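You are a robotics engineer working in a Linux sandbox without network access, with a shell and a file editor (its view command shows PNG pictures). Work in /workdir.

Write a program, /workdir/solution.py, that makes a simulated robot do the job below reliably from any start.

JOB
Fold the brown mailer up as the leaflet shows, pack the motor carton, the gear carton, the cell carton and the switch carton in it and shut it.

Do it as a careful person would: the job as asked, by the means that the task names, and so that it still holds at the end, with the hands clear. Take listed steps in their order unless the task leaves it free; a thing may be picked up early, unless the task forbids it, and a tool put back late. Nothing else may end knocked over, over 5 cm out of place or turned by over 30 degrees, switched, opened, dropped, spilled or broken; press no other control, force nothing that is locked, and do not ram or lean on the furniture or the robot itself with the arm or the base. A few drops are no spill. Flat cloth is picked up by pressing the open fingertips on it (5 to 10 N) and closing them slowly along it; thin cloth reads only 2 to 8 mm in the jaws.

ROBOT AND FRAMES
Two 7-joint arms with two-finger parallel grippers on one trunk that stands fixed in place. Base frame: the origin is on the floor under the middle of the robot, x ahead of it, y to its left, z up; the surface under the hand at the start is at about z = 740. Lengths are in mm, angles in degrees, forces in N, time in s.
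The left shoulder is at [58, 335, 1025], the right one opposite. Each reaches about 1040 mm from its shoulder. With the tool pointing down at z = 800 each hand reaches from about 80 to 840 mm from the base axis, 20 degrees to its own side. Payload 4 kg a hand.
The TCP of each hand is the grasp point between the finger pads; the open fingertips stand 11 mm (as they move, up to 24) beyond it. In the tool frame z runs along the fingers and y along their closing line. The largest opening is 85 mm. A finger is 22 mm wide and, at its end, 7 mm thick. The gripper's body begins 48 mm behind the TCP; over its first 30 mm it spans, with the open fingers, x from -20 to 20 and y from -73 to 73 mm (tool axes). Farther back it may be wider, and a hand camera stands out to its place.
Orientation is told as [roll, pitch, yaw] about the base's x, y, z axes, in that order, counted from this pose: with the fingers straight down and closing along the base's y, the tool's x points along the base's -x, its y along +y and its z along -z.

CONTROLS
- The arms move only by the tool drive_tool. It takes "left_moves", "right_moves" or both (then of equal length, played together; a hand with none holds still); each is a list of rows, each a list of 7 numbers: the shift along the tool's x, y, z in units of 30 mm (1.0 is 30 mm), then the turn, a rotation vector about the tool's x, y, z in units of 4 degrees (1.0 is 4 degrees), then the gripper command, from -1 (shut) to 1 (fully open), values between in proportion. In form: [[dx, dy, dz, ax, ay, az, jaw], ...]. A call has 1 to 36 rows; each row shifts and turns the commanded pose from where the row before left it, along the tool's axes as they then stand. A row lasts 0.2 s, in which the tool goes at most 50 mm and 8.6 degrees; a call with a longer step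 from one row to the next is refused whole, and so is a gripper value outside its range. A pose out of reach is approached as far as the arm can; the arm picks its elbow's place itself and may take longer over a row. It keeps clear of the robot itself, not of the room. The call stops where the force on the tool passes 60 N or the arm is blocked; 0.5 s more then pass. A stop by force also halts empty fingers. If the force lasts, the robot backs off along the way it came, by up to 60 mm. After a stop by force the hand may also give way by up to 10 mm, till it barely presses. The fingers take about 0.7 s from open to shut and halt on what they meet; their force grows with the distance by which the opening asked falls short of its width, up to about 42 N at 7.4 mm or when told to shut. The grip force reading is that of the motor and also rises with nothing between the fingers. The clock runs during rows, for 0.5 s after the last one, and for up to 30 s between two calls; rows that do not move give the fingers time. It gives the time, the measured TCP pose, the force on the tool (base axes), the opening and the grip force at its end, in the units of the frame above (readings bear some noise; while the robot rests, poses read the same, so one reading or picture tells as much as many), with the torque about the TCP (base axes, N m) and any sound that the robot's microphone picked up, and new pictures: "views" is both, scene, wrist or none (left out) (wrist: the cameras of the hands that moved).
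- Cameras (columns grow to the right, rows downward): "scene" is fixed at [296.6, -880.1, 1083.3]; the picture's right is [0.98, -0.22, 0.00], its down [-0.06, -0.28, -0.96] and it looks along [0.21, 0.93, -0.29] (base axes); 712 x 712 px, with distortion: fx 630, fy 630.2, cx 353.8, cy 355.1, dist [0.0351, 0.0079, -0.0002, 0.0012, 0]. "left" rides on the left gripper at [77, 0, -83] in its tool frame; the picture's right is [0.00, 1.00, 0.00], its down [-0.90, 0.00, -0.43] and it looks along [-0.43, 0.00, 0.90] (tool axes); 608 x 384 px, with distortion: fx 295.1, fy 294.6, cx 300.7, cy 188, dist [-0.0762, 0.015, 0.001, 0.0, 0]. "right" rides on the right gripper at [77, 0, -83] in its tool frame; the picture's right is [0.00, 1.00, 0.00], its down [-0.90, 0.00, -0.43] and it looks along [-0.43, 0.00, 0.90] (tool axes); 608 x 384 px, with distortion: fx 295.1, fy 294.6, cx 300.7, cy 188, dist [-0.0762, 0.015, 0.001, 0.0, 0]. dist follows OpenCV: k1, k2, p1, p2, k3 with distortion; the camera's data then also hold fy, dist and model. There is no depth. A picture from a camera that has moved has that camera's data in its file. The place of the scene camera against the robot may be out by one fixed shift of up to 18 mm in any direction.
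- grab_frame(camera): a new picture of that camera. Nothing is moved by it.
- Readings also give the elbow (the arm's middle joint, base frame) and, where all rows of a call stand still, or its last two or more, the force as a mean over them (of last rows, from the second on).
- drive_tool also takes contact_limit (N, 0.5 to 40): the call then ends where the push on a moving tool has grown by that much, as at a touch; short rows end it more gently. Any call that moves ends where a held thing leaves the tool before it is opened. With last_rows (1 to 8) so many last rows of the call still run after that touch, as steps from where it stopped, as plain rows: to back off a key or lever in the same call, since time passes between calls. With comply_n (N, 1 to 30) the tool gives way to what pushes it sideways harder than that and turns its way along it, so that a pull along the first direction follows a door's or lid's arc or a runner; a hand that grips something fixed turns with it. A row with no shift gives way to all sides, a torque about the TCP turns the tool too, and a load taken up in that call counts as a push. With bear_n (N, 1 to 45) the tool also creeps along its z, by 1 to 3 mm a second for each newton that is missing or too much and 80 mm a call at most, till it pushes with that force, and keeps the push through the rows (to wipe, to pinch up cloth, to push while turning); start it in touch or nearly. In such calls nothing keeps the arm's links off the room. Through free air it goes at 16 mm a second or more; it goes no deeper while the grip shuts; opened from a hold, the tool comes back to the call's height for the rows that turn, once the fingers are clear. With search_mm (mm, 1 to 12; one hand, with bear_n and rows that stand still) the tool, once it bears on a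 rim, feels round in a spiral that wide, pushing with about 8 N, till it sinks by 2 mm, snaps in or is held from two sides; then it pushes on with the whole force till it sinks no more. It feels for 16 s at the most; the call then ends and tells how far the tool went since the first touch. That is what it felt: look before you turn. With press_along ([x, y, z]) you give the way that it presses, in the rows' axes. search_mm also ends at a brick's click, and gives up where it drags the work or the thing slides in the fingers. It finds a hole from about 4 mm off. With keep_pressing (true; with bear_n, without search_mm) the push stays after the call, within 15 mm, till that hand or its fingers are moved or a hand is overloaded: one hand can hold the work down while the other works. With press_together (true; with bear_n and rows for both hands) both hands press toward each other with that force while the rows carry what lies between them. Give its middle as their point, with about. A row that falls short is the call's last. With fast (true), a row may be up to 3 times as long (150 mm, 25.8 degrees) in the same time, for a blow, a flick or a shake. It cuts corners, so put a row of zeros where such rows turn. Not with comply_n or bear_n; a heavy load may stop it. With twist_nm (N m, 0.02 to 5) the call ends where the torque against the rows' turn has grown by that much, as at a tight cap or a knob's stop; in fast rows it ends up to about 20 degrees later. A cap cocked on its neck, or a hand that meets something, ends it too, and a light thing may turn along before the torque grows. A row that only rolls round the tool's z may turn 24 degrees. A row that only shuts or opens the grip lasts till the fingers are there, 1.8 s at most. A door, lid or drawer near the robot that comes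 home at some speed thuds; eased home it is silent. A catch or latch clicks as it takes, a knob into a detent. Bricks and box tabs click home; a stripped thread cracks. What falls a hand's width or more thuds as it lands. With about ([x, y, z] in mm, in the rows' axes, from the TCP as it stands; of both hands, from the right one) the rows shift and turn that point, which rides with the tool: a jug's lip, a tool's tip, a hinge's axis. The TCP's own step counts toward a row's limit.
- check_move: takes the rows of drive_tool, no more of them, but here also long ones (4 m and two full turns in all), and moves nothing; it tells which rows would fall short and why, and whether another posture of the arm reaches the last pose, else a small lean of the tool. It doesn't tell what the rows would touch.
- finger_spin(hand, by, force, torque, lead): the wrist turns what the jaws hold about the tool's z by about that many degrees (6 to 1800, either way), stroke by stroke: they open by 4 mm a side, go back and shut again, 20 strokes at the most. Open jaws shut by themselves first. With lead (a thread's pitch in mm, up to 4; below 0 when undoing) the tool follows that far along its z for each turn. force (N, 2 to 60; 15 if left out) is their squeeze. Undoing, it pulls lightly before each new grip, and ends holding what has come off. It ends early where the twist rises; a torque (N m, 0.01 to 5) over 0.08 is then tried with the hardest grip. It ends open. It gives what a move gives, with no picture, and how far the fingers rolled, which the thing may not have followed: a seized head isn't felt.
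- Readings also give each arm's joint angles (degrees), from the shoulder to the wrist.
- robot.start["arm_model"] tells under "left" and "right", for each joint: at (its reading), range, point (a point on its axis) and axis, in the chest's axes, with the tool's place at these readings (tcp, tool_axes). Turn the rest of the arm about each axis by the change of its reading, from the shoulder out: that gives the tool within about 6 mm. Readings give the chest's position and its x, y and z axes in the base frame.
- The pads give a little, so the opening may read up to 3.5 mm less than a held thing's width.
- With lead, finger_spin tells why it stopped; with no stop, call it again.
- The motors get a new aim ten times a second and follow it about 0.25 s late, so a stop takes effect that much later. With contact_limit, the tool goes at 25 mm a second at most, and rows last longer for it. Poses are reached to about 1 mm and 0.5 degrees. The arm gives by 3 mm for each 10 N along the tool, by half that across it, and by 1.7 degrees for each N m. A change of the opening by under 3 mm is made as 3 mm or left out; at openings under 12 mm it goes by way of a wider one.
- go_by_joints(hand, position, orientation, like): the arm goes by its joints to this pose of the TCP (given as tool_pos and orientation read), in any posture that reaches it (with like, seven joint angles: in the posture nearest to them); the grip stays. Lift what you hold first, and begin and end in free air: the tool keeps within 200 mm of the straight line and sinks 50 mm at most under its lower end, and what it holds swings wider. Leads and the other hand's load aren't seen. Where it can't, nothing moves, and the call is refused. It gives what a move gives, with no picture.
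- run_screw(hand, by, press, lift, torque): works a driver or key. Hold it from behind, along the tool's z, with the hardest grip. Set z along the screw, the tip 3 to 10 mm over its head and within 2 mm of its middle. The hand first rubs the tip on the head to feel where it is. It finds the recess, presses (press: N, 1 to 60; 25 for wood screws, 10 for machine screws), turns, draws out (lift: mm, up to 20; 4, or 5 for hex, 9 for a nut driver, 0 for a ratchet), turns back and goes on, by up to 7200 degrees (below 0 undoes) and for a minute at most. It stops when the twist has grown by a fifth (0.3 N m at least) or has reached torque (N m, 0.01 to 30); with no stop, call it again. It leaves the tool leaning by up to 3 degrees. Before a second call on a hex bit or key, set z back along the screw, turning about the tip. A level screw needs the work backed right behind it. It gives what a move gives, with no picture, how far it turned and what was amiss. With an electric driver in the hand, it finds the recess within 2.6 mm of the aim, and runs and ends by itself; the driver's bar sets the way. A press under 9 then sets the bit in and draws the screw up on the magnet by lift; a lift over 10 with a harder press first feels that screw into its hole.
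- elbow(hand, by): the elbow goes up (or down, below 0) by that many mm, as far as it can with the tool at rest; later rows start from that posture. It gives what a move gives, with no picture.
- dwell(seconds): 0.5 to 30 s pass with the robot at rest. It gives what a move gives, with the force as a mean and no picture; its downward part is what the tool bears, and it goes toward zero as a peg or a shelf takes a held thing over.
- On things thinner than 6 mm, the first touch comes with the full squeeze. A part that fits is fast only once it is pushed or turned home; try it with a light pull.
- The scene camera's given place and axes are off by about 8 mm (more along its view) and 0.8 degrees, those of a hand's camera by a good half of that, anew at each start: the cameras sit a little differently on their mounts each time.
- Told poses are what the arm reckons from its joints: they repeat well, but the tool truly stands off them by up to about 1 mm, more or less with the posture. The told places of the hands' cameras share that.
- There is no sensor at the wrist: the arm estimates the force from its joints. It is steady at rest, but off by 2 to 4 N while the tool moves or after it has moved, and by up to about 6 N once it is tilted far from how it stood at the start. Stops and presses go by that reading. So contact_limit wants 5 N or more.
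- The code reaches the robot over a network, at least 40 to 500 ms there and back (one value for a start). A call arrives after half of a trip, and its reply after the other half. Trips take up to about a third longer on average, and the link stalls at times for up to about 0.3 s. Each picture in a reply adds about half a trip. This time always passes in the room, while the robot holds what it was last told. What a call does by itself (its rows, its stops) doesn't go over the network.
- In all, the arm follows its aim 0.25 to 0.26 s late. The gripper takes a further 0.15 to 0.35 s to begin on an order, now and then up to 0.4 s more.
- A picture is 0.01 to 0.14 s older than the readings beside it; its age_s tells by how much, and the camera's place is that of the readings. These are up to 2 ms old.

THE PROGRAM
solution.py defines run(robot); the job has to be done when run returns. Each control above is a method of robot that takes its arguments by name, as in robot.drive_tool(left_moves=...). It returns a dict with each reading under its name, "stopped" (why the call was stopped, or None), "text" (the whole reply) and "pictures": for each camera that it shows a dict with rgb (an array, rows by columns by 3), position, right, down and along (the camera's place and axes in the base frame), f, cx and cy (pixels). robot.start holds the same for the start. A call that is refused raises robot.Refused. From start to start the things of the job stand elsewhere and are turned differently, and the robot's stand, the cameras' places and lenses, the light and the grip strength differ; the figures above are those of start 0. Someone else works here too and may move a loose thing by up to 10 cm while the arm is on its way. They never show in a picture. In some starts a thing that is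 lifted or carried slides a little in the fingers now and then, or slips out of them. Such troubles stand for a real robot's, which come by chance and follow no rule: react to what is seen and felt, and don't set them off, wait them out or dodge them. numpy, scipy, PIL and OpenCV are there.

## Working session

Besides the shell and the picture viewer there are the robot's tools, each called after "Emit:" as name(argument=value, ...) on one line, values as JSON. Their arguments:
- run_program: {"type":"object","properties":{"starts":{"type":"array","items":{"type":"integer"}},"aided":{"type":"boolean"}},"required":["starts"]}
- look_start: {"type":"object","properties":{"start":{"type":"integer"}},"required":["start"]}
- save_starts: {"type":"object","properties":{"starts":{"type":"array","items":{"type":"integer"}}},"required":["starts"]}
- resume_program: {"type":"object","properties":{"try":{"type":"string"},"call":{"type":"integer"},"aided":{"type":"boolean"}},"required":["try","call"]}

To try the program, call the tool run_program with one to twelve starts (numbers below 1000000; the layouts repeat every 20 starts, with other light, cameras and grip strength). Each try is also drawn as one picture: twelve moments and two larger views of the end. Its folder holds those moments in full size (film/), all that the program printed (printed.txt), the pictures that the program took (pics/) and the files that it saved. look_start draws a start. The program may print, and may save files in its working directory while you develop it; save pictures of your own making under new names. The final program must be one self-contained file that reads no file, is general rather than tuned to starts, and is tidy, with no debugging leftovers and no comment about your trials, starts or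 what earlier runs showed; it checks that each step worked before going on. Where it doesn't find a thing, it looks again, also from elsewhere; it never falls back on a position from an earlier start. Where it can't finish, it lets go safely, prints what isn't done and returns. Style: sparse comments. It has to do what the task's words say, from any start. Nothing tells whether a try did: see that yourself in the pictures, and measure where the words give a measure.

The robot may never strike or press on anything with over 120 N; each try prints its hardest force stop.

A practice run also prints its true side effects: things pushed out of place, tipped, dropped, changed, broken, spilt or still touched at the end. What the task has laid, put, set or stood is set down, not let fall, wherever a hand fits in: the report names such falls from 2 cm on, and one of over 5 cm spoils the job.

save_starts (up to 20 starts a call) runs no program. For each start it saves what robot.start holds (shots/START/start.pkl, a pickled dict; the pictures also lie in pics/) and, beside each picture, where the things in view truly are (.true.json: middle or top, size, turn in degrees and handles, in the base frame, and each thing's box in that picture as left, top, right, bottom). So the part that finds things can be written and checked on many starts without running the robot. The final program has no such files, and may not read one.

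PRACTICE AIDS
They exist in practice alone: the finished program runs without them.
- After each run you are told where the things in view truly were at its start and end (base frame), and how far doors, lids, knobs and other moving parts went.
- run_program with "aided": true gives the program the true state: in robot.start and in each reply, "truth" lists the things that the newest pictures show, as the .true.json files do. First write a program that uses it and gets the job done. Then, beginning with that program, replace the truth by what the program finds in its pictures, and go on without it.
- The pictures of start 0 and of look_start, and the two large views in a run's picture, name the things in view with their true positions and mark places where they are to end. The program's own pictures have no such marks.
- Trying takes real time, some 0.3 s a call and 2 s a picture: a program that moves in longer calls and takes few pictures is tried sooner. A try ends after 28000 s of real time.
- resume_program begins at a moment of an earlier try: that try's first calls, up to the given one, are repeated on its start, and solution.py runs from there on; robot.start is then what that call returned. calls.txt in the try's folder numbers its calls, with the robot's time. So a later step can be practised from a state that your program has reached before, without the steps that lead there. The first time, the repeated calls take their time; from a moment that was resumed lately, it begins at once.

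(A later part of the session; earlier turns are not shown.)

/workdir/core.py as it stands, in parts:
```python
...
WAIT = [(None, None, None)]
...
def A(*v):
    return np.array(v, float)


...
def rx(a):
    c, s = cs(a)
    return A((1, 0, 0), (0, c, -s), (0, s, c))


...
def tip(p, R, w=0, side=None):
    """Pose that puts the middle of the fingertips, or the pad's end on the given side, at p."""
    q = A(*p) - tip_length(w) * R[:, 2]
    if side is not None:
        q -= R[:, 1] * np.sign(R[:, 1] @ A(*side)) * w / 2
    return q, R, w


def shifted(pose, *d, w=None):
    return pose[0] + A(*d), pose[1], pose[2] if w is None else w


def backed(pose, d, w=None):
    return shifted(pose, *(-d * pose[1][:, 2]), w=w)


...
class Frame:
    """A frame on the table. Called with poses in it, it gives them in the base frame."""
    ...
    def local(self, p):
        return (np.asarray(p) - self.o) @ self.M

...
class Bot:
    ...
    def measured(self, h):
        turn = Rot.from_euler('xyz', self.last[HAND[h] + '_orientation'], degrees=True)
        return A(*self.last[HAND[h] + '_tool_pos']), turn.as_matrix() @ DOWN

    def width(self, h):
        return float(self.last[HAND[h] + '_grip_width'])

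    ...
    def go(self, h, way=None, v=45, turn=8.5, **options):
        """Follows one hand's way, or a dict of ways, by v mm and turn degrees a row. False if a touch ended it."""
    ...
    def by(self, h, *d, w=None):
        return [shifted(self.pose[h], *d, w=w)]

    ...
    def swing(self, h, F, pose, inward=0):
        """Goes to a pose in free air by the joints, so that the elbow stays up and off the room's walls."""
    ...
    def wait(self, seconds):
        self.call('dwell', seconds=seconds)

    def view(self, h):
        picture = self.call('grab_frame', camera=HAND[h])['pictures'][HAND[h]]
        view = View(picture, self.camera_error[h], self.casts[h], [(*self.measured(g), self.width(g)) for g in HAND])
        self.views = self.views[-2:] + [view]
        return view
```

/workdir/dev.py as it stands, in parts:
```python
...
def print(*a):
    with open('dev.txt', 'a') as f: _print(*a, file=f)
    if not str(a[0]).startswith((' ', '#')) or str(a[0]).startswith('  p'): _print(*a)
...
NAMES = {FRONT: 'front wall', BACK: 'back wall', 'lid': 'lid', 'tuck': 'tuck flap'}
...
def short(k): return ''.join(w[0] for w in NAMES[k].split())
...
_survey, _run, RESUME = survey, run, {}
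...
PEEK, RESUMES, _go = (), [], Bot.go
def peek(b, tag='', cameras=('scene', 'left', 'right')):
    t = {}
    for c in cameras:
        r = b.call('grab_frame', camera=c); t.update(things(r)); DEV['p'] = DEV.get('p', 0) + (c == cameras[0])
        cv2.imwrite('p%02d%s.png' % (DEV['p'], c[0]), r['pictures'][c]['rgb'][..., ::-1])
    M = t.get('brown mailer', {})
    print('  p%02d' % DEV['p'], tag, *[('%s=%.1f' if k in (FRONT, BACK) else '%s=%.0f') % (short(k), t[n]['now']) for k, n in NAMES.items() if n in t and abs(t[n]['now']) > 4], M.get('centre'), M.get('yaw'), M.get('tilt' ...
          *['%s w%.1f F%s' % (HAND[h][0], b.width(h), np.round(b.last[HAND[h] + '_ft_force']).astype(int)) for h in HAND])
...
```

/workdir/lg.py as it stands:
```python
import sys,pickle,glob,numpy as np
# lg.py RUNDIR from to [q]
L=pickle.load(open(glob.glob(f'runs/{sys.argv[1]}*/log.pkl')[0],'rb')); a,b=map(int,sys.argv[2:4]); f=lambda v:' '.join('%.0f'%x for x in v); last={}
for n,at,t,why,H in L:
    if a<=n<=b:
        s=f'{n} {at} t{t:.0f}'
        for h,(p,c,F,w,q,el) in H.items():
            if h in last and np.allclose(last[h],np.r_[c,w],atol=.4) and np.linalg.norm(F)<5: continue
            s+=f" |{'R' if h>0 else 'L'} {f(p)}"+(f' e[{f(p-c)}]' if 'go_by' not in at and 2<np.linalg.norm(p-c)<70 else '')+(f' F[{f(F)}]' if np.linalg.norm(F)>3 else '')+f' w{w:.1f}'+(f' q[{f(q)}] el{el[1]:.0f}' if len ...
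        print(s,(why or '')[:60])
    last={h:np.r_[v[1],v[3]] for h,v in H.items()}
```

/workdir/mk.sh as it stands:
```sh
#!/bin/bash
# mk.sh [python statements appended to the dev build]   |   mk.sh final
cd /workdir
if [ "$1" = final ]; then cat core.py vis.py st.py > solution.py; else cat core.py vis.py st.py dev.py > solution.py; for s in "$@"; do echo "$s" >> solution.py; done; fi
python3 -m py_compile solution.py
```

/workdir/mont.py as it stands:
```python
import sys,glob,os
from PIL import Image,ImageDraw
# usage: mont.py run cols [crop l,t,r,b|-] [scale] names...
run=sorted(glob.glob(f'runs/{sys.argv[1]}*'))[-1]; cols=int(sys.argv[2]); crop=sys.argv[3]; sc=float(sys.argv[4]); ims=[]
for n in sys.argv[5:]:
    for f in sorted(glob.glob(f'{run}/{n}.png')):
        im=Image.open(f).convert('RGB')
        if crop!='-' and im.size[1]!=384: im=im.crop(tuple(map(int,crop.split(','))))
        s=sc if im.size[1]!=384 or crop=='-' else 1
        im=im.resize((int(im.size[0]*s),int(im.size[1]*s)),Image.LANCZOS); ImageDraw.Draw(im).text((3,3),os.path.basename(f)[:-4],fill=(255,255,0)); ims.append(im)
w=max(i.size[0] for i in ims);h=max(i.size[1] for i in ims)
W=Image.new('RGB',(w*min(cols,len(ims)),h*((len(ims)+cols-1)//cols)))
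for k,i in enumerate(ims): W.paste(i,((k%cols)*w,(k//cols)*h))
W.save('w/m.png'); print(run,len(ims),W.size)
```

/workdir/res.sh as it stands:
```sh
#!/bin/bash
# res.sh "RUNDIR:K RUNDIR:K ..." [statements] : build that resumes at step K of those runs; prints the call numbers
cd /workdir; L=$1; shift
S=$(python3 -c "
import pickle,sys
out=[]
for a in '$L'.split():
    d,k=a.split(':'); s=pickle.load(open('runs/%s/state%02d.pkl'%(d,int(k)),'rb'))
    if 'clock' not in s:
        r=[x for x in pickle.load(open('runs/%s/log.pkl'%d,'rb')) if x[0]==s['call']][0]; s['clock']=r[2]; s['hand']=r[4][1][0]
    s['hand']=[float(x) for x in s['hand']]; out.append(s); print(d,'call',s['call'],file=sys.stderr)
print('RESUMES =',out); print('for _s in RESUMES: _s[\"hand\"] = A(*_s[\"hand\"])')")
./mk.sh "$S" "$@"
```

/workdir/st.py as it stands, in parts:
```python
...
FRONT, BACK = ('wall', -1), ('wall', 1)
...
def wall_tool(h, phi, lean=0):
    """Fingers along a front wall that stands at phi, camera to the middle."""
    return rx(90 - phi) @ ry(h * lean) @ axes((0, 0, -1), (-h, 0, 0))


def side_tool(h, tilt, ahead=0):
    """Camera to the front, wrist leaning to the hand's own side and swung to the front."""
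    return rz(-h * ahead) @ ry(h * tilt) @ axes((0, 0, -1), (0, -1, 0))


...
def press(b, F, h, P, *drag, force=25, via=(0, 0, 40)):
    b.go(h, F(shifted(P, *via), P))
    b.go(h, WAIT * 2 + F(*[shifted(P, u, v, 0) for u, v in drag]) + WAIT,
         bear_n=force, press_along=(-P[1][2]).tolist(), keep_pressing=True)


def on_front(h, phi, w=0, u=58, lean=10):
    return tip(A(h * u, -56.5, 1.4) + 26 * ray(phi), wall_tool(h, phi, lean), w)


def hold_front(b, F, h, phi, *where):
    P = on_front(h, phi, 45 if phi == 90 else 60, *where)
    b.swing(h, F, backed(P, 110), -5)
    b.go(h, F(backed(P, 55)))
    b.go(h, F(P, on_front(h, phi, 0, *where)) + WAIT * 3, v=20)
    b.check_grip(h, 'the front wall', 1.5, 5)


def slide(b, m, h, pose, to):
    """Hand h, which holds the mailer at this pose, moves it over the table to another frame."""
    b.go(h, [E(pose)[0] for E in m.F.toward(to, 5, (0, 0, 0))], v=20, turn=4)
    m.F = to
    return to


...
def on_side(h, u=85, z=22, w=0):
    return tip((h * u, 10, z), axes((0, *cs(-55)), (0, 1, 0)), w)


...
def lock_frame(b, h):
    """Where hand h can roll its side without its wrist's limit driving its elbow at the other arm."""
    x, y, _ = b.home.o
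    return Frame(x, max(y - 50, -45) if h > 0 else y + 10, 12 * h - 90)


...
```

Emit:
resume_program(try="058_start86", call=99, aided=true)

```text
start 86: the program ran to its end; ended at 304 s after 23 calls; force stops 0; side effects: kit mailer right front ear is still touched; kit mailer right back ear is still touched; kit mailer right dust is still touched; picture: runs/060_start86/film.png
truly, at the start (base frame, mm): brown mailer middle [524.0, 138.0, 741.0], turned -69.0 degrees; motor carton middle [551.0, 405.0, 755.0], turned -47.0 degrees; brown mailer inside top [528.0, 139.0, 743.0], turned -69.0 degrees; gear carton middle [529.0, -212.0, 754.0], turned -19.0 degrees; cell carton middle [501.0, -295.0, 753.0], turned -23.0 degrees; switch carton middle [611.0, 470.0, 753.0], turned -43.0 degrees; brown mailer left inner wall middle [460.0, 308.0, 741.0], turned to 0.0 degrees (shut 90.0, open 0.0); brown mailer right front ear middle [483.0, 6.0, 741.0], turned to -0.0 degrees (shut 90.0, open 0.0); brown mailer left wall top middle [471.0, 278.0, 741.0], turned to 0.0 degrees (shut 90.0, open 0.0); brown mailer left outer wall middle [483.0, 248.0, 741.0], turned to -0.0 degrees (shut 90.0, open 0.0); brown mailer left back ear middle [564.0, 270.0, 741.0], turned to 0.0 degrees (shut 90.0, open 0.0); brown mailer right inner wall middle [587.0, -32.0, 741.0], turned to 0.0 degrees (shut 90.0, open 0.0); white kit tray middle [515.0, -253.0, 745.0], turned -19.0 degrees; brown mailer right wall top middle [576.0, -2.0, 741.0], turned to 0.0 degrees (shut 90.0, open 0.0); brown mailer left front ear middle [406.0, 211.0, 741.0], turned to -0.0 degrees (shut 90.0, open 0.0); white kit tray middle [581.0, 437.0, 745.0], turned -43.0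 degrees
truly, at the end (base frame, mm): brown mailer middle [484.0, 26.0, 742.0], turned -77.0 degrees; motor carton middle [551.0, 405.0, 755.0], turned -47.0 degrees; brown mailer inside top [488.0, 27.0, 743.0], turned -77.0 degrees; gear carton middle [529.0, -212.0, 754.0], turned -19.0 degrees; cell carton middle [501.0, -295.0, 753.0], turned -23.0 degrees; switch carton middle [611.0, 470.0, 753.0], turned -43.0 degrees; brown mailer left front ear middle [435.0, 103.0, 768.0], turned to 88.0 degrees (shut 90.0, open 0.0); brown mailer right front ear middle [473.0, -64.0, 768.0], turned to 87.9 degrees (shut 90.0, open 0.0); brown mailer right back ear middle [534.0, -51.0, 769.0], turned to 86.2 degrees (shut 90.0, open 0.0); brown mailer right outer wall middle [508.0, -82.0, 760.0], turned to 39.0 degrees (shut 90.0, open 0.0); brown mailer right wall top middle [514.0, -106.0, 780.0], turned to 1.1 degrees (shut 90.0, open 0.0); brown mailer front wall middle [430.0, 14.0, 770.0], turned to 92.4 degrees (shut 90.0, open 0.0); brown mailer right inner wall middle [519.0, -130.0, 801.0], turned to 1.2 degrees (shut 90.0, open 0.0); brown mailer left outer wall middle [460.0, 134.0, 762.0], turned to 42.4 degrees (shut 90.0, open 0.0); brown mailer right lid wing middle [569.0, -55.0, 855.0], turned to -1.7 degrees (shut 90.0, open 0.0); brown mailer left wall top middle [454.0, 157.0, 784.0], turned to 1.1 degrees (shut 90.0, open 0.0)
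truly, parts that move: brown mailer left inner wall turns from 90 (shut) to 0 (open) degrees: 0 at the start, 0 to 1.3 on the way, 1.2 at the end; brown mailer right front ear turns from 90 (shut) to 0 (open) degrees: -0 at the start, -0 to 87.9 on the way, 87.9 at the end; brown mailer left wall top turns from 90 (shut) to 0 (open) degrees: 0 at the start, 0 to 1.2 on the way, 1.1 at the end; brown mailer left outer wall turns from 90 (shut) to 0 (open) degrees: -0 at the start, -0 to 44.2 on the way, 42.4 at the end; brown mailer left back ear turns from 90 (shut) to 0 (open) degrees: 0 at the start, 0 to 70 on the way, 70 at the end; brown mailer right inner wall turns from 90 (shut) to 0 (open) degrees: 0 at the start, 0 to 1.4 on the way, 1.2 at the end; brown mailer right wall top turns from 90 (shut) to 0 (open) degrees: 0 at the start, 0 to 1.3 on the way, 1.1 at the end; brown mailer left front ear turns from 90 (shut) to 0 (open) degrees: -0 at the start, -0 to 88 on the way, 88 at the end
  p v501 held 281.1 fw=88.3 rfe=86.3 rbe=85.7 [85.5 -2.1 72.8] 67.2 [-5.3, -1.6, 22.0] [-0.21, 0.02, -0.13]
  p v502 open 283.1 fw=91.1 rfe=86.7 rbe=85.6 [85.9 -1.  72.1] 67.2 [-3.3, -1.2, 19.4] [-0.21, -0.04, -0.12]
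  p v503  286.0 fw=91.3 rfe=87.0 rbe=85.7 [85.8 -0.9 72.1] 67.2 [-3.1, -0.9, 19.1] [-0.2, -0.05, -0.12]
  p v504  289.0 fw=91.4 rfe=87.2 rbe=85.8 [85.7 -0.6 72. ] 66.8 [-2.8, -0.8, 19.0] [-0.16, -0.07, -0.11]
  p v505  291.8 fw=91.6 rfe=87.3 rbe=85.9 [85.7 -0.6 72. ] 66.8 [-2.7, -0.7, 18.7] [-0.16, -0.1, -0.11]
  p v506  294.7 fw=91.7 rfe=87.5 rbe=85.9 [85.7 -0.5 72. ] 66.8 [-2.5, -0.6, 18.6] [-0.14, -0.15, -0.12]
  p v507  297.6 fw=92.4 rfe=87.9 rbe=86.0 [85.8 -0.2 71.5] 67.2 [-2.9, -0.3, 19.8] [-0.07, -0.27, -0.17]
  p v508 -1 298.9 fw=92.4 rfe=87.9 rbe=86.1 [85.5 -1.4 71.2] 67.2 [-3.1, -1.1, 19.8] [-0.08, -0.36, -0.13]
  p v509 -1 300.2 fw=92.4 rfe=87.9 rbe=86.2 [85.6 -2.7 70.7] 67.2 [-2.6, -0.6, 19.8] [-0.02, -0.32, -0.14]
  p v510 -1 301.5 fw=92.4 rfe=87.9 rbe=86.2 [85.5 -3.1 70.5] 67.2 [-2.3, -1.0, 20.2] [-0.11, -0.35, -0.1]
  p v511 1 302.8 fw=92.4 rfe=87.9 rbe=86.3 [85.5 -3.1 70.5] 67.2 [-3.1, -0.9, 20.5] [-0.07, -0.34, -0.1]
  p v512 1 304.1 fw=92.4 rfe=87.9 rbe=86.2 [85.4 -2.2 70.7] 67.2 [-3.3, -1.8, 21.3] [-0.03, -0.16, -0.09]
end t 304.1 calls 122 clicks 0
```

```bash
cd /workdir
cat > w/e1.py <<'E'
def step(b, m, *a):
    h = 1
    def pk(tag):
        t = {**b.view(1).truth, **b.view(-1).truth}; print('  p', tag, *['%s=%.1f' % (short(k), t[NAMES[k]]['now']) for k in (FRONT, BACK) if NAMES[k] in t], F.local(b.measured(1)[0]), b.width(1), np.array(b.last['right_ft_force']) @ F.M, 10 * np.array(b.last['right_torque']) @ F.M)
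    for w, phi in VAR:
        hold_front(b, m.F, -h, 76)
        F = slide(b, m, -h, on_front(-h, phi), lock_frame(b, h))
        P = tip((92 * h, 53 - w / 2, 66), wall_tool(h, 90, 6), w)
        b.swing(h, F, shifted(P, 40 * h, -20, 110), -5)
        b.go(h, F(shifted(P, -32 * h, -8, 50)))
        press(b, F, h, P, (-4 * h, -8), (-7 * h, -17), (-7 * h, -27), (-7 * h, -23), force=14, via=(-32 * h, -2, 2))
        b.go(h, WAIT * 5, bear_n=20, press_along=(-P[1][2]).tolist(), keep_pressing=True)
        pk('held %d %.1f' % (w, phi))
        P = on_front(-h, 90, 50)
        b.go(-h, F(P) + WAIT * 2 + F(shifted(backed(P, 45), 0, -10, 0), shifted(backed(P, 80), -60 * h, -20, 30)))
        pk('open')
        b.wait(10); pk('late')
        b.go(h, b.by(h, 0, 0, 20) + b.by(h, *F.M @ (60 * h, -30, 100)))
    raise Enough
VAR = (72, 89.5), (72, 89.5), (77, 89.5), (66, 87.4)
_s = step
def step(b, m, *a):
    m.F = Frame(*RESUME['F']); _s(b, m)
E
./res.sh "052_start86:4" "$(cat w/e1.py)"
```

```text
052_start86 call 90
```

Emit:
resume_program(try="052_start86", call=90, aided=true)

```text
start 86: the program ran to its end; ended at 396 s after 76 calls; force stops 0; side effects: none; picture: runs/061_start86/film.png
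truly, at the start (base frame, mm): brown mailer middle [524.0, 138.0, 741.0], turned -69.0 degrees; motor carton middle [551.0, 405.0, 755.0], turned -47.0 degrees; brown mailer inside top [528.0, 139.0, 743.0], turned -69.0 degrees; gear carton middle [529.0, -212.0, 754.0], turned -19.0 degrees; cell carton middle [501.0, -295.0, 753.0], turned -23.0 degrees; switch carton middle [611.0, 470.0, 753.0], turned -43.0 degrees; brown mailer left inner wall middle [460.0, 308.0, 741.0], turned to 0.0 degrees (shut 90.0, open 0.0); brown mailer right front ear middle [483.0, 6.0, 741.0], turned to -0.0 degrees (shut 90.0, open 0.0); brown mailer left wall top middle [471.0, 278.0, 741.0], turned to 0.0 degrees (shut 90.0, open 0.0); brown mailer left outer wall middle [483.0, 248.0, 741.0], turned to -0.0 degrees (shut 90.0, open 0.0); brown mailer left back ear middle [564.0, 270.0, 741.0], turned to 0.0 degrees (shut 90.0, open 0.0); brown mailer right inner wall middle [587.0, -32.0, 741.0], turned to 0.0 degrees (shut 90.0, open 0.0); white kit tray middle [515.0, -253.0, 745.0], turned -19.0 degrees; brown mailer right wall top middle [576.0, -2.0, 741.0], turned to 0.0 degrees (shut 90.0, open 0.0); brown mailer left front ear middle [406.0, 211.0, 741.0], turned to -0.0 degrees (shut 90.0, open 0.0); white kit tray middle [581.0, 437.0, 745.0], turned -43.0 degrees
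truly, at the end (base frame, mm): brown mailer middle [485.0, 27.0, 741.0], turned -78.0 degrees; motor carton middle [551.0, 405.0, 755.0], turned -47.0 degrees; brown mailer inside top [489.0, 28.0, 743.0], turned -78.0 degrees; gear carton middle [529.0, -212.0, 754.0], turned -19.0 degrees; cell carton middle [501.0, -295.0, 753.0], turned -23.0 degrees; switch carton middle [611.0, 470.0, 753.0], turned -43.0 degrees; brown mailer right inner wall middle [517.0, -130.0, 801.0], turned to 1.1 degrees (shut 90.0, open 0.0); brown mailer left inner wall middle [453.0, 181.0, 804.0], turned to 1.1 degrees (shut 90.0, open 0.0); brown mailer left front ear middle [419.0, 106.0, 777.0], turned to 75.7 degrees (shut 90.0, open 0.0); brown mailer right lid wing middle [583.0, -53.0, 853.0], turned to -1.4 degrees (shut 90.0, open 0.0); brown mailer right wall top middle [512.0, -107.0, 780.0], turned to 1.0 degrees (shut 90.0, open 0.0); brown mailer left wall top middle [458.0, 159.0, 782.0], turned to 1.0 degrees (shut 90.0, open 0.0); brown mailer right front ear middle [455.0, -72.0, 777.0], turned to 76.1 degrees (shut 90.0, open 0.0); brown mailer left outer wall middle [463.0, 135.0, 761.0], turned to 41.3 degrees (shut 90.0, open 0.0); brown mailer right outer wall middle [507.0, -82.0, 760.0], turned to 38.7 degrees (shut 90.0, open 0.0); brown mailer right back ear middle [542.0, -56.0, 773.0], turned to 71.8 degrees (shut 90.0, open 0.0)
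truly, parts that move: brown mailer left inner wall turns from 90 (shut) to 0 (open) degrees: 0 at the start, 0 to 1.3 on the way, 1.1 at the end; brown mailer right front ear turns from 90 (shut) to 0 (open) degrees: -0 at the start, -0 to 88.1 on the way, 76.1 at the end; brown mailer left wall top turns from 90 (shut) to 0 (open) degrees: 0 at the start, 0 to 1.2 on the way, 1 at the end; brown mailer left outer wall turns from 90 (shut) to 0 (open) degrees: -0 at the start, -0 to 44.2 on the way, 41.3 at the end; brown mailer left back ear turns from 90 (shut) to 0 (open) degrees: 0 at the start, 0 to 86.4 on the way, 85.5 at the end; brown mailer right inner wall turns from 90 (shut) to 0 (open) degrees: 0 at the start, 0 to 1.4 on the way, 1.1 at the end; brown mailer right wall top turns from 90 (shut) to 0 (open) degrees: 0 at the start, 0 to 1.3 on the way, 1 at the end; brown mailer left front ear turns from 90 (shut) to 0 (open) degrees: -0 at the start, -0 to 85.4 on the way, 75.7 at the end
  p held 72 89.5 fw=89.6 [85.6 -4.5 70.5] 73.2 [ 2.4 -4.8 20. ] [ 2.9  0.5 -0.7]
  p open fw=92.4 bw=89.4 [85.2 -3.6 69.6] 73.2 [ 1.6 -2.6 19.3] [ 5.2 -0.8 -1.3]
  p late fw=92.4 bw=89.7 [85.  -3.7 69.5] 73.2 [ 1.1 -2.3 18.8] [ 5.1 -0.8 -1.1]
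  p held 72 89.5 fw=89.3 [87.3 -3.  70. ] 73.2 [ 2.7 -4.  19.7] [ 5.  -0.6  0.6]
  p open fw=90.3 bw=90.0 [87.  -3.2 69.6] 73.2 [ 2.7 -2.8 19.3] [ 5.7 -0.8 -0.2]
  p late fw=90.4 bw=90.2 [86.6 -3.1 69.5] 73.2 [ 2.1 -2.9 19.1] [ 6.3 -0.7  0. ]
  p held 77 89.5 fw=89.2 [86.1 -7.  67.9] 78.4 [ 3.6 -3.  19.8] [4.1 0.1 0.1]
  p open fw=90.4 bw=91.0 [85.9 -6.3 67.4] 78.8 [ 3.4 -2.3 18.8] [4.1 0.4 0.2]
  p late fw=90.6 bw=91.1 [85.6 -6.1 67.3] 78.4 [ 2.6 -2.  18.8] [4.7 0.3 0.2]
  p held 66 87.4 fw=87.0 [86.7  0.4 71.6] 67.2 [ 3.1 -2.  20.8] [ 5.4  0.9 -1.8]
  p open fw=88.0 bw=90.4 [86.4  0.7 71.2] 67.2 [ 2.7 -2.9 20.1] [ 7.8 -0.1 -2.2]
  p late fw=87.9 bw=90.5 [86.2  1.  71.4] 67.2 [ 2.1 -2.7 20.1] [ 8.  -0.7 -1.5]
end t 396.2 calls 166 clicks 0
```

```bash
cd /workdir; python3 lg.py 052_start86 151 158 q | cut -c1-130
cat > w/e1.py <<'E'
RESUMES[0].update(call=155, F=(484., 25., -78.))
def step(b, m, *a):
    h, F = 1, Frame(484, 25, -78); m.F = F
    b.pose[-1] = F(on_side(-1))[0]
    def flat(lean, z, w=15):
        return A(h * 84.7, lean / 3, z), rx(lean) @ side_tool(h, 0), w
    peek(b, 'swept')
    b.go(h, F(flat(0, 42), flat(21, 44), flat(42, 47)), turn=4); peek(b, 'leaned'); print('  p', b.last['right_joint angles'], b.last['right_elbow'])
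    b.go(h, F(flat(42, 47, 11)) + WAIT * 3); peek(b, 'narrow')
    for f in (15, 30):
        b.go(h, WAIT * 8, bear_n=f, press_along=(-b.pose[h][1][2]).tolist(), keep_pressing=True)
        peek(b, 'down%d %s' % (f, F.local(b.measured(h)[0])))
    b.go(-h, F(on_side(-h, 87, w=28)) + WAIT * 8)
    peek(b, 'opened')
    raise Enough
E
./res.sh "052_start86:4" "$(cat w/e1.py)"
```

```text
151 roll:779 t449 |R 524 -164 793 w0.0 q[4 58 20 92 -65 79 -116] el-307 
152 roll:780 t453 |R 508 -92 811 w50.8 q[7 58 16 95 -71 80 -115] el-290 
153 roll:781 t459 |R 499 -49 777 w31.2 q[60 54 46 90 -42 55 -168] el-38 
154 roll:783 t462 |R 501 -57 781 e[-0 -2 -1] w13.6 q[56 52 44 92 -44 54 -164] el-57 
155 roll:785 t468 |R 502 -58 778 e[-0 1 3] F[-1 3 6] w18.8 q[70 64 61 85 -43 64 -172] el24 
156 roll:788 t470 |R 502 -58 778 e[-0 1 3] F[-2 3 5] w18.8 q[70 64 61 85 -43 64 -172] el24 
157 roll:788 t474 |R 502 -58 776 e[0 0 3] F[-1 3 7] w17.6 q[69 64 62 87 -47 64 -169] el22 
158 roll:788 t477 |R 501 -58 773 F[-1 2 7] w15.6 q[68 63 62 88 -48 64 -167] el18 052_start86 call 90
```

Emit:
resume_program(try="052_start86", call=155, aided=true)

```text
start 86: the program ran to its end; ended at 486 s after 23 calls; force stops 0; side effects: kit mailer right side is still touched; kit mailer right roll is still touched; kit mailer left side is still touched; picture: runs/062_start86/film.png
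truly, at the start (base frame, mm): brown mailer middle [524.0, 138.0, 741.0], turned -69.0 degrees; motor carton middle [551.0, 405.0, 755.0], turned -47.0 degrees; brown mailer inside top [528.0, 139.0, 743.0], turned -69.0 degrees; gear carton middle [529.0, -212.0, 754.0], turned -19.0 degrees; cell carton middle [501.0, -295.0, 753.0], turned -23.0 degrees; switch carton middle [611.0, 470.0, 753.0], turned -43.0 degrees; brown mailer left inner wall middle [460.0, 308.0, 741.0], turned to 0.0 degrees (shut 90.0, open 0.0); brown mailer right front ear middle [483.0, 6.0, 741.0], turned to -0.0 degrees (shut 90.0, open 0.0); brown mailer left wall top middle [471.0, 278.0, 741.0], turned to 0.0 degrees (shut 90.0, open 0.0); brown mailer left outer wall middle [483.0, 248.0, 741.0], turned to -0.0 degrees (shut 90.0, open 0.0); brown mailer left back ear middle [564.0, 270.0, 741.0], turned to 0.0 degrees (shut 90.0, open 0.0); brown mailer right inner wall middle [587.0, -32.0, 741.0], turned to 0.0 degrees (shut 90.0, open 0.0); white kit tray middle [515.0, -253.0, 745.0], turned -19.0 degrees; brown mailer right wall top middle [576.0, -2.0, 741.0], turned to 0.0 degrees (shut 90.0, open 0.0); brown mailer left front ear middle [406.0, 211.0, 741.0], turned to -0.0 degrees (shut 90.0, open 0.0); white kit tray middle [581.0, 437.0, 745.0], turned -43.0 degrees
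truly, at the end (base frame, mm): brown mailer middle [487.0, 24.0, 742.0], turned -77.0 degrees; brown mailer inside top [491.0, 25.0, 744.0], turned -77.0 degrees; gear carton middle [529.0, -212.0, 754.0], turned -19.0 degrees; cell carton middle [501.0, -295.0, 753.0], turned -23.0 degrees; brown mailer right inner wall middle [506.0, -56.0, 771.0], turned to 92.4 degrees (shut 90.0, open 0.0); brown mailer right outer wall middle [507.0, -62.0, 771.0], turned to 89.6 degrees (shut 90.0, open 0.0); brown mailer right back ear middle [537.0, -52.0, 769.0], turned to 89.5 degrees (shut 90.0, open 0.0); brown mailer right wall top middle [507.0, -59.0, 800.0], turned to 88.1 degrees (shut 90.0, open 0.0); brown mailer left front ear middle [434.0, 103.0, 772.0], turned to 80.4 degrees (shut 90.0, open 0.0); brown mailer left outer wall middle [462.0, 133.0, 759.0], turned to 34.4 degrees (shut 90.0, open 0.0); brown mailer left back ear middle [498.0, 115.0, 770.0], turned to 85.6 degrees (shut 90.0, open 0.0); brown mailer right front ear middle [474.0, -67.0, 770.0], turned to 89.5 degrees (shut 90.0, open 0.0); brown mailer left wall top middle [456.0, 159.0, 778.0], turned to 0.9 degrees (shut 90.0, open 0.0); brown mailer left inner wall middle [450.0, 184.0, 797.0], turned to 1.0 degrees (shut 90.0, open 0.0); brown mailer left lid wing middle [521.0, 132.0, 857.0], turned to 0.4 degrees (shut 90.0, open 0.0); brown mailer back wall middle [542.0, 36.0, 771.0], turned to 90.6 degrees (shut 90.0, open 0.0)
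truly, parts that move: brown mailer left inner wall turns from 90 (shut) to 0 (open) degrees: 0 at the start, 0 to 1 on the way, 1 at the end; brown mailer right front ear turns from 90 (shut) to 0 (open) degrees: -0 at the start, -0 to 90 on the way, 89.5 at the end; brown mailer left wall top turns from 90 (shut) to 0 (open) degrees: 0 at the start, 0 to 1 on the way, 0.9 at the end; brown mailer left outer wall turns from 90 (shut) to 0 (open) degrees: -0 at the start, -0 to 38.9 on the way, 34.4 at the end; brown mailer left back ear turns from 90 (shut) to 0 (open) degrees: 0 at the start, 0 to 90.3 on the way, 85.6 at the end; brown mailer right inner wall turns from 90 (shut) to 0 (open) degrees: 0 at the start, 0 to 120.1 on the way, 92.4 at the end; brown mailer right wall top turns from 90 (shut) to 0 (open) degrees: 0 at the start, 0 to 88.1 on the way, 88.1 at the end; brown mailer left front ear turns from 90 (shut) to 0 (open) degrees: -0 at the start, -0 to 90.4 on the way, 80.4 at the end
  p01 swept rbe=90 rfe=90 row=90 rwt=66 riw=114 lbe=89 lfe=89 low=39 [486.0, 23.0, 742.0] -77.0 1 r w18.8 F[-1  3  6] l w3.2 F[ 0 -3  0]
  p02 leaned rbe=90 rfe=90 row=90 rwt=57 riw=119 lbe=89 lfe=89 low=39 [488.0, 23.0, 743.0] -77.0 1 r w15.2 F[-1  3  1] l w2.8 F[ 0 -1  2]
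  p [84.2, 62.8, 61.7, 127.6, -139.9, 32.8, -89.2] [107.0, 44.0, 1212.1]
  p03 narrow rbe=90 rfe=90 row=90 rwt=58 riw=120 lbe=89 lfe=88 low=39 [488.0, 23.0, 743.0] -77.0 1 r w11.2 F[-1  3  1] l w2.8 F[ 1 -1  2]
  p04 down15 [86.  13.2 33.7] rbe=90 rfe=90 row=90 rwt=74 riw=106 lbe=89 lfe=89 low=39 [487.0, 24.0, 741.0] -77.0  r w11.2 F[-2  3 14] l w3.2 F[ 0 -4  1]
  p05 down30 [85.9 13.3 32. ] bw=90.7 rbe=90 rfe=90 row=90 rwt=83 riw=97 lbe=89 lfe=89 low=39 [487.0, 24.0, 741.0] -77.0  r w11.6 F[-5  2 30] l w3.2 F[ 1 -2  2]
  p06 opened bw=90.6 rbe=90 rfe=90 row=90 rwt=88 riw=92 lbe=86 lfe=80 low=34 [487.0, 24.0, 742.0] -77.0  r w11.6 F[-4  1 31] l w28.1 F[-1 -1  2]
end t 484.7 calls 178 clicks 2
```

```bash
cd /workdir; grep SOUND runs/062*/dev.txt; python3 lg.py 062 150 180 q | cut -c1-200; python3 mont.py 062 3 - 0.8 'p0[25]s' 'p05r'; cat chk.py | head -60; cat mock.py
```

```text
  SOUND 171 step:1263 ['heard: click, click']
159 step:1260 t473 |R 514 -57 784 e[-1 -2 -3] F[-1 3 1] w15.2 q[84 63 62 128 -140 33 -89] el44 |L 464 106 783 w2.8 q[9 62 -62 124 104 80 -146] el282 
163 step:1261 t476 |R 515 -57 784 e[-1 -2 -3] F[-1 3 1] w11.2 q[84 63 62 128 -140 33 -89] el44 
167 step:1263 t479 |R 515 -56 774 e[-1 -1 -13] F[-2 3 14] w11.2 q[84 64 61 127 -141 34 -89] el48 
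171 step:1263 t482 |R 515 -56 772 F[-5 2 30] w11.6 q[83 64 60 127 -140 34 -90] el47 
175 step:1265 t485 |R 515 -57 772 F[-4 1 31] w11.6 q[83 64 60 127 -141 34 -89] el47 |L 463 109 784 e[1 -1 2] w28.1 q[9 62 -61 125 104 80 -146] el282 
runs/062_start86 3 (1707, 569)
import numpy as np, pickle, cv2
from scipy.spatial.transform import Rotation as Rot
from scipy.spatial import cKDTree
from scipy.optimize import least_squares
from lib import A, rx, ry, rz, R0
AM = pickle.load(open('/workdir/shots/14/start.pkl','rb'))['arm_model']; CH = A(0,0,1024.8)
def fk(h, q):
    m = AM[h]; R = np.eye(3); t = np.zeros(3); pts=[]
    for i in range(7):
        p = np.array(m['point'][i]); pts.append(R@p+t+CH)
        Q = Rot.from_rotvec(np.array(m['axis'][i])*np.radians(q[i]-m['at'][i])).as_matrix()
        t = t + R@(p-Q@p); R = R@Q
    return R@np.array(m['tcp'])+t+CH, R@np.array(m['tool_axes']).T, pts
def ik(h, p, R, q0=None, margin=3):
    m = AM[h]; q0 = np.array(m['at'] if q0 is None else q0, float); rg = np.array(m['range']); lo, hi = rg[:,0]+margin, rg[:,1]-margin
    q0 = np.clip(q0, lo+.1, hi-.1)
    def f(q):
        a, B, _ = fk(h, q); return np.r_[a-p, Rot.from_matrix(R.T@B).as_rotvec()*200, (q-q0)*0.01]
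    r = least_squares(f, q0, bounds=(lo,hi), max_nfev=60)
    return r.x, np.linalg.norm(r.fun[:6])
def prism(poly, x0, x1, s=2.5):
    poly = cv2.convexHull(np.array(poly,np.float32))[:,0].astype(float); out=[]
    for a,b in zip(poly, np.roll(poly,-1,0)):
        for t in np.linspace(0,1,int(np.linalg.norm(b-a)/s)+2)[:-1]:
            for x in np.linspace(x0,x1,int((x1-x0)/s)+2): out.append((x,*(a+(b-a)*t)))
    lo,hi=poly.min(0),poly.max(0)
    for y in np.arange(lo[0],hi[0],s*1.5):
        for z in np.arange(lo[1],hi[1],s*1.5):
            if cv2.pointPolygonTest(poly.astype(np.float32),(float(y),float(z)),False)>=0: out+= [(x0,y,z),(x1,y,z)]
    return np.array(out)
circ=lambda c,r:[(c[0]+r*np.cos(t),c[1]+r*np.sin(t)) for t in np.linspace(0,6.283,9)[:-1]]
rect=lambda a,b,c,d:[(a,c),(b,c),(b,d),(a,d)]
def cyl(r,z0,z1,s=4): return np.array([(r*np.cos(t),r*np.sin(t),z) for t in np.arange(0,6.283,s/r) for z in np.arange(z0,z1+.1,s)])
_G={}
def tiplen(w):
    return 60.9+np.sqrt(57.5**2-(w/2+7.5-13.2)**2)+44.5-138.4
def grip(w):
    w=round(w)
    if w in _G: return _G[w]
    h=w/2; yj=h+7.5; th=np.arccos((yj-13.2)/57.5); zj=60.9+57.5*np.sin(th); d=th-np.radians(49.9)
    de=(30.6+31.5*np.cos(d)+3.8*np.sin(d),54.9+31.5*np.sin(d)-3.8*np.cos(d))
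    P={'pad':prism([(h,zj+44.5),(h+6,zj+44.5),(h+13,zj+39),(h+14,zj+7),(h,zj+7)],-11,11,2),
       'link':np.vstack([prism(circ((yj,zj),6)+circ((yj+18,zj-6.5),6)+circ(de,7)+circ((30.6,54.9),7),-14,14),prism(circ((13.2,60.9),6)+circ((yj,zj),6),-19.5,19.5)])}
    for k in P: P[k]=np.vstack([P[k],P[k]*[1,-1,1]])
    P['base']=np.vstack([prism(rect(-38,38,45,75),-24,24,3),cyl(38,0,55)]); P['wrist']=np.vstack([cyl(46,-170,0,6),prism(rect(-45,45,-35,-10),0,78,6)])
    P['cam']=np.vstack([prism(rect(-22,22,25,66),58,102,4),prism(rect(-8,8,10,40),35,70,4)]); P['box']=prism(rect(-20,20,22,68),-57,-33,3)
    _G[w]={k:v-[0,0,138.4] for k,v in P.items()}; return _G[w]
def T(R=np.eye(3),t=(0,0,0)):
    M=np.eye(4); M[:3,:3]=R; M[:3,3]=t; return M
def hinge(p,ax,a):
    R=Rot.from_rotvec(np.array(ax,float)*np.radians(a)).as_matrix(); p=np.array(p,float); return T(R,p-R@p)
def panels(J, base=np.eye(4)):
    g=lambda k:J.get(k,0); F=base@T(t=(0,0,1.4)); P={'floor':(F,rect(-88,88,-56.5,56.5))}
    f=F@hinge((0,-56.5,0),(-1,0,0),g('f')); b=F@hinge((0,56.5,0),(1,0,0),g('b')); l=b@hinge((0,114.7,0),(1,0,0),g('l'))
    P['f']=(f,rect(-85,85,-113.5,-56.5)); P['b']=(b,rect(-85,85,56.5,114.7)); P['l']=(l,rect(-77.2,77.2,114.7,224.4))
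    P['t']=(l@hinge((0,224.4,0),(1,0,0),g('t')),rect(-73,73,224.4,275.5))
    for s,n in((1,'R'),(-1,'L')):
        m=lambda q:[(s*a,c) for a,c in q]; ear=[(85,58.5),(139,58.5),(139,98),(112,112),(85,113)]
        P['fe'+n]=(f@hinge((85*s,0,0),(0,-s,0),g('fe'+n)),m([(a,-c) for a,c in ear])); P['be'+n]=(b@hinge((85*s,0,0),(0,-s,0),g('be'+n)),m(ear))
        P['w'+n]=(l@hinge((77.2*s,0,0),(0,-s,0),g('w'+n)),m([(77.2,117),(100,130),(115,147),(127,168),(127,203),(77.2,220)]))
import sys, pickle, numpy as np, importlib.util
from scipy.spatial.transform import Rotation as Rot
import chk
R0=np.diag([-1.,1,-1])
def where():
    f=sys._getframe(2)
    while f.f_code.co_name in('call','send','go','swing','press','park'): f=f.f_back
    return f'{f.f_code.co_name}:{f.f_lineno}'
class Mock:
    class Refused(Exception): pass
    def __init__(s, n=14):
        s.start=pickle.load(open(f'/workdir/shots/{n}/start.pkl','rb')); s.s=dict(s.start,stopped=None,text=''); s.t=0; s.q={h:s.s[h+'_joint angles'] for h in('left','right')}; s.n=0; s.log=[]; s.gaps=[]; s.worst=[]
        s.P={h:(np.array(s.s[h+'_tool_pos']),Rot.from_euler('xyz',s.s[h+'_orientation'],degrees=True).as_matrix()@R0,85) for h in s.q}
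    def drive_tool(s, **k):
        s.n+=1; n=0; w={}; qs={}; s.at=where()
        for h in s.q:
            rows=k.get(h+'_moves')
            if not rows: continue
            p,R,g=s.P[h]; n=len(rows); worst=0; el=0; j6=j4=999; jump=0
            for r in rows:
                r=np.array(r); assert np.linalg.norm(r[:3])*30<=(150 if k.get('fast') else 50) and np.linalg.norm(r[3:6])*4<=(25.8 if k.get('fast') else 8.6),r
                p=p+R@r[:3]*30; R=R@Rot.from_rotvec(r[3:6]*4,degrees=True).as_matrix(); q,e=chk.track(h,p,R,s.q[h]); jump=float(max(jump,np.abs(q-s.q[h]).max())); s.q[h]=q; el=max(el,max(x[1] for x in chk.fk(h,q)[2][2:])); worst=float(max(worst,e)); j6=float(min(j6,q[5])); j4=float(min(j4,q[3])); g=(r[6]+1)*42.5
                s.log.append((s.n,h,p,R,g)); w.setdefault(h,[]).append((p,R,g)); qs.setdefault(h,[]).append(q)
            s.P[h]=(p,R,g); s.s.update({h+'_tool_pos':p.round(1).tolist(),h+'_orientation':Rot.from_matrix(R@R0.T).as_euler('xyz',degrees=True).tolist(),h+'_joint angles':s.q[h].tolist(),h+'_grip_width':round(g,1)})
            s.worst.append((s.at,h,worst,j4,el,j6,jump))
            bad=bool(h=='left' and el>s.wall-65)
            if worst>1 or jump>30 or bad or j4<22: print(f'[{s.at} {h[0]}',*([f'ik{worst:.0f}',s.q[h].round().astype(int)]*(worst>1)+[f'j4={j4:.0f}']*(j4<22)+[f'jump{jump:.0f}']*(jump>30)+[f'wall{s.wall-el:.0f}']*bad),end='] ')
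        d=999
        for i in range(n):
            Q=[w[h][i] if h in w else s.P[h] for h in s.q]
            if np.linalg.norm(Q[0][0]-Q[1][0])<330:
                X=[np.vstack(list(chk.grip(g).values()))[::7]@R.T+p for p,R,g in Q]; N=[np.concatenate([[k]*len(v) for k,v in chk.grip(g).items()])[::7] for p,R,g in Q]; D,I=chk.cKDTree(X[0]).query(X[1],distance_upper_bound=30); j=D.argmin()
                if D[j]<d: d=D[j]; who=f'row{i} L{N[0][I[j]]} R{N[1][j]}'
        G=min(chk.armgap(*[qs[h][i] if h in qs else s.q[h] for h in s.q]) for i in {*range(0,n,3),n-1}); s.gaps.append((s.at,G[0]))
        if G[0]<125 and 'roll' not in s.at: print(f'[{s.at} arms {G[0]:.0f}]',end=' ')
        if d<12 and 'square' not in s.at: print(f'[{s.at} hands {d:.0f} {who}]',end=' ')
        s.t+=0.2*n+0.8; s.s['clock']=round(s.t,1); return dict(s.s)
    def go_by_joints(s, hand, position, orientation, like):
        h=hand; p=np.array(position); R=Rot.from_euler('xyz',orientation,degrees=True).as_matrix()@R0; s.q[h],e=chk.track(h,p,R,like); (e>1 or np.abs(s.q[h]-like).max()>25 or h=='left' and max(x[1] for x in chk.fk(h,s.q[h])[2][2:])>s.wall-65) and print('[swing',where(),h[0],np.round(like),round(e),end='] '); s.P[h]=(p,R,s.P[h][2]); s.t+=3
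        s.s.update({h+'_tool_pos':position,h+'_orientation':orientation}); return dict(s.s)
    def elbow(s, hand, by): return dict(s.s)
    def dwell(s, seconds): s.t+=seconds; return dict(s.s)
    def grab_frame(s, camera): return dict(s.s)
if __name__=='__main__':
    src=''.join(open(f).read() for f in('core.py','vis.py','st.py'))
    for n in map(int,sys.argv[1:] or [14]):
        g={}; exec(compile(src,'solution.py','exec'),g); L=pickle.load(open('w/lay.pkl','rb'))[n]; Frame=g['Frame']; M=g['Mailer']
        g['Bot'].view=lambda b,h:None; g['Bot'].check_grip=lambda *a:None; M.see=lambda m,v:True; M.search=lambda *a:None
        def fit(m,v,calibrate=False): m.F=Frame(*L['brown mailer']['centre'][:2],L['brown mailer']['yaw']); return 1
        M.fit=fit; g['find_carton']=lambda v,k,*a,**kw:g['Carton'](*L[k+' carton']['centre'][:2],L[k+' carton']['yaw'],744,g['CARTONS'][k],1); g['packed']=lambda *a:True
        r=Mock(n); r.wall=max(500,L['brown mailer']['centre'][1]+545,565+(min(L[k+' carton']['centre'][1] for k in('motor','switch'))+max(L[k+' carton']['centre'][1] for k in('gear','cell')))/2); print('start',n,end=' '); g['run'](r); print('time',round(r.t))
```

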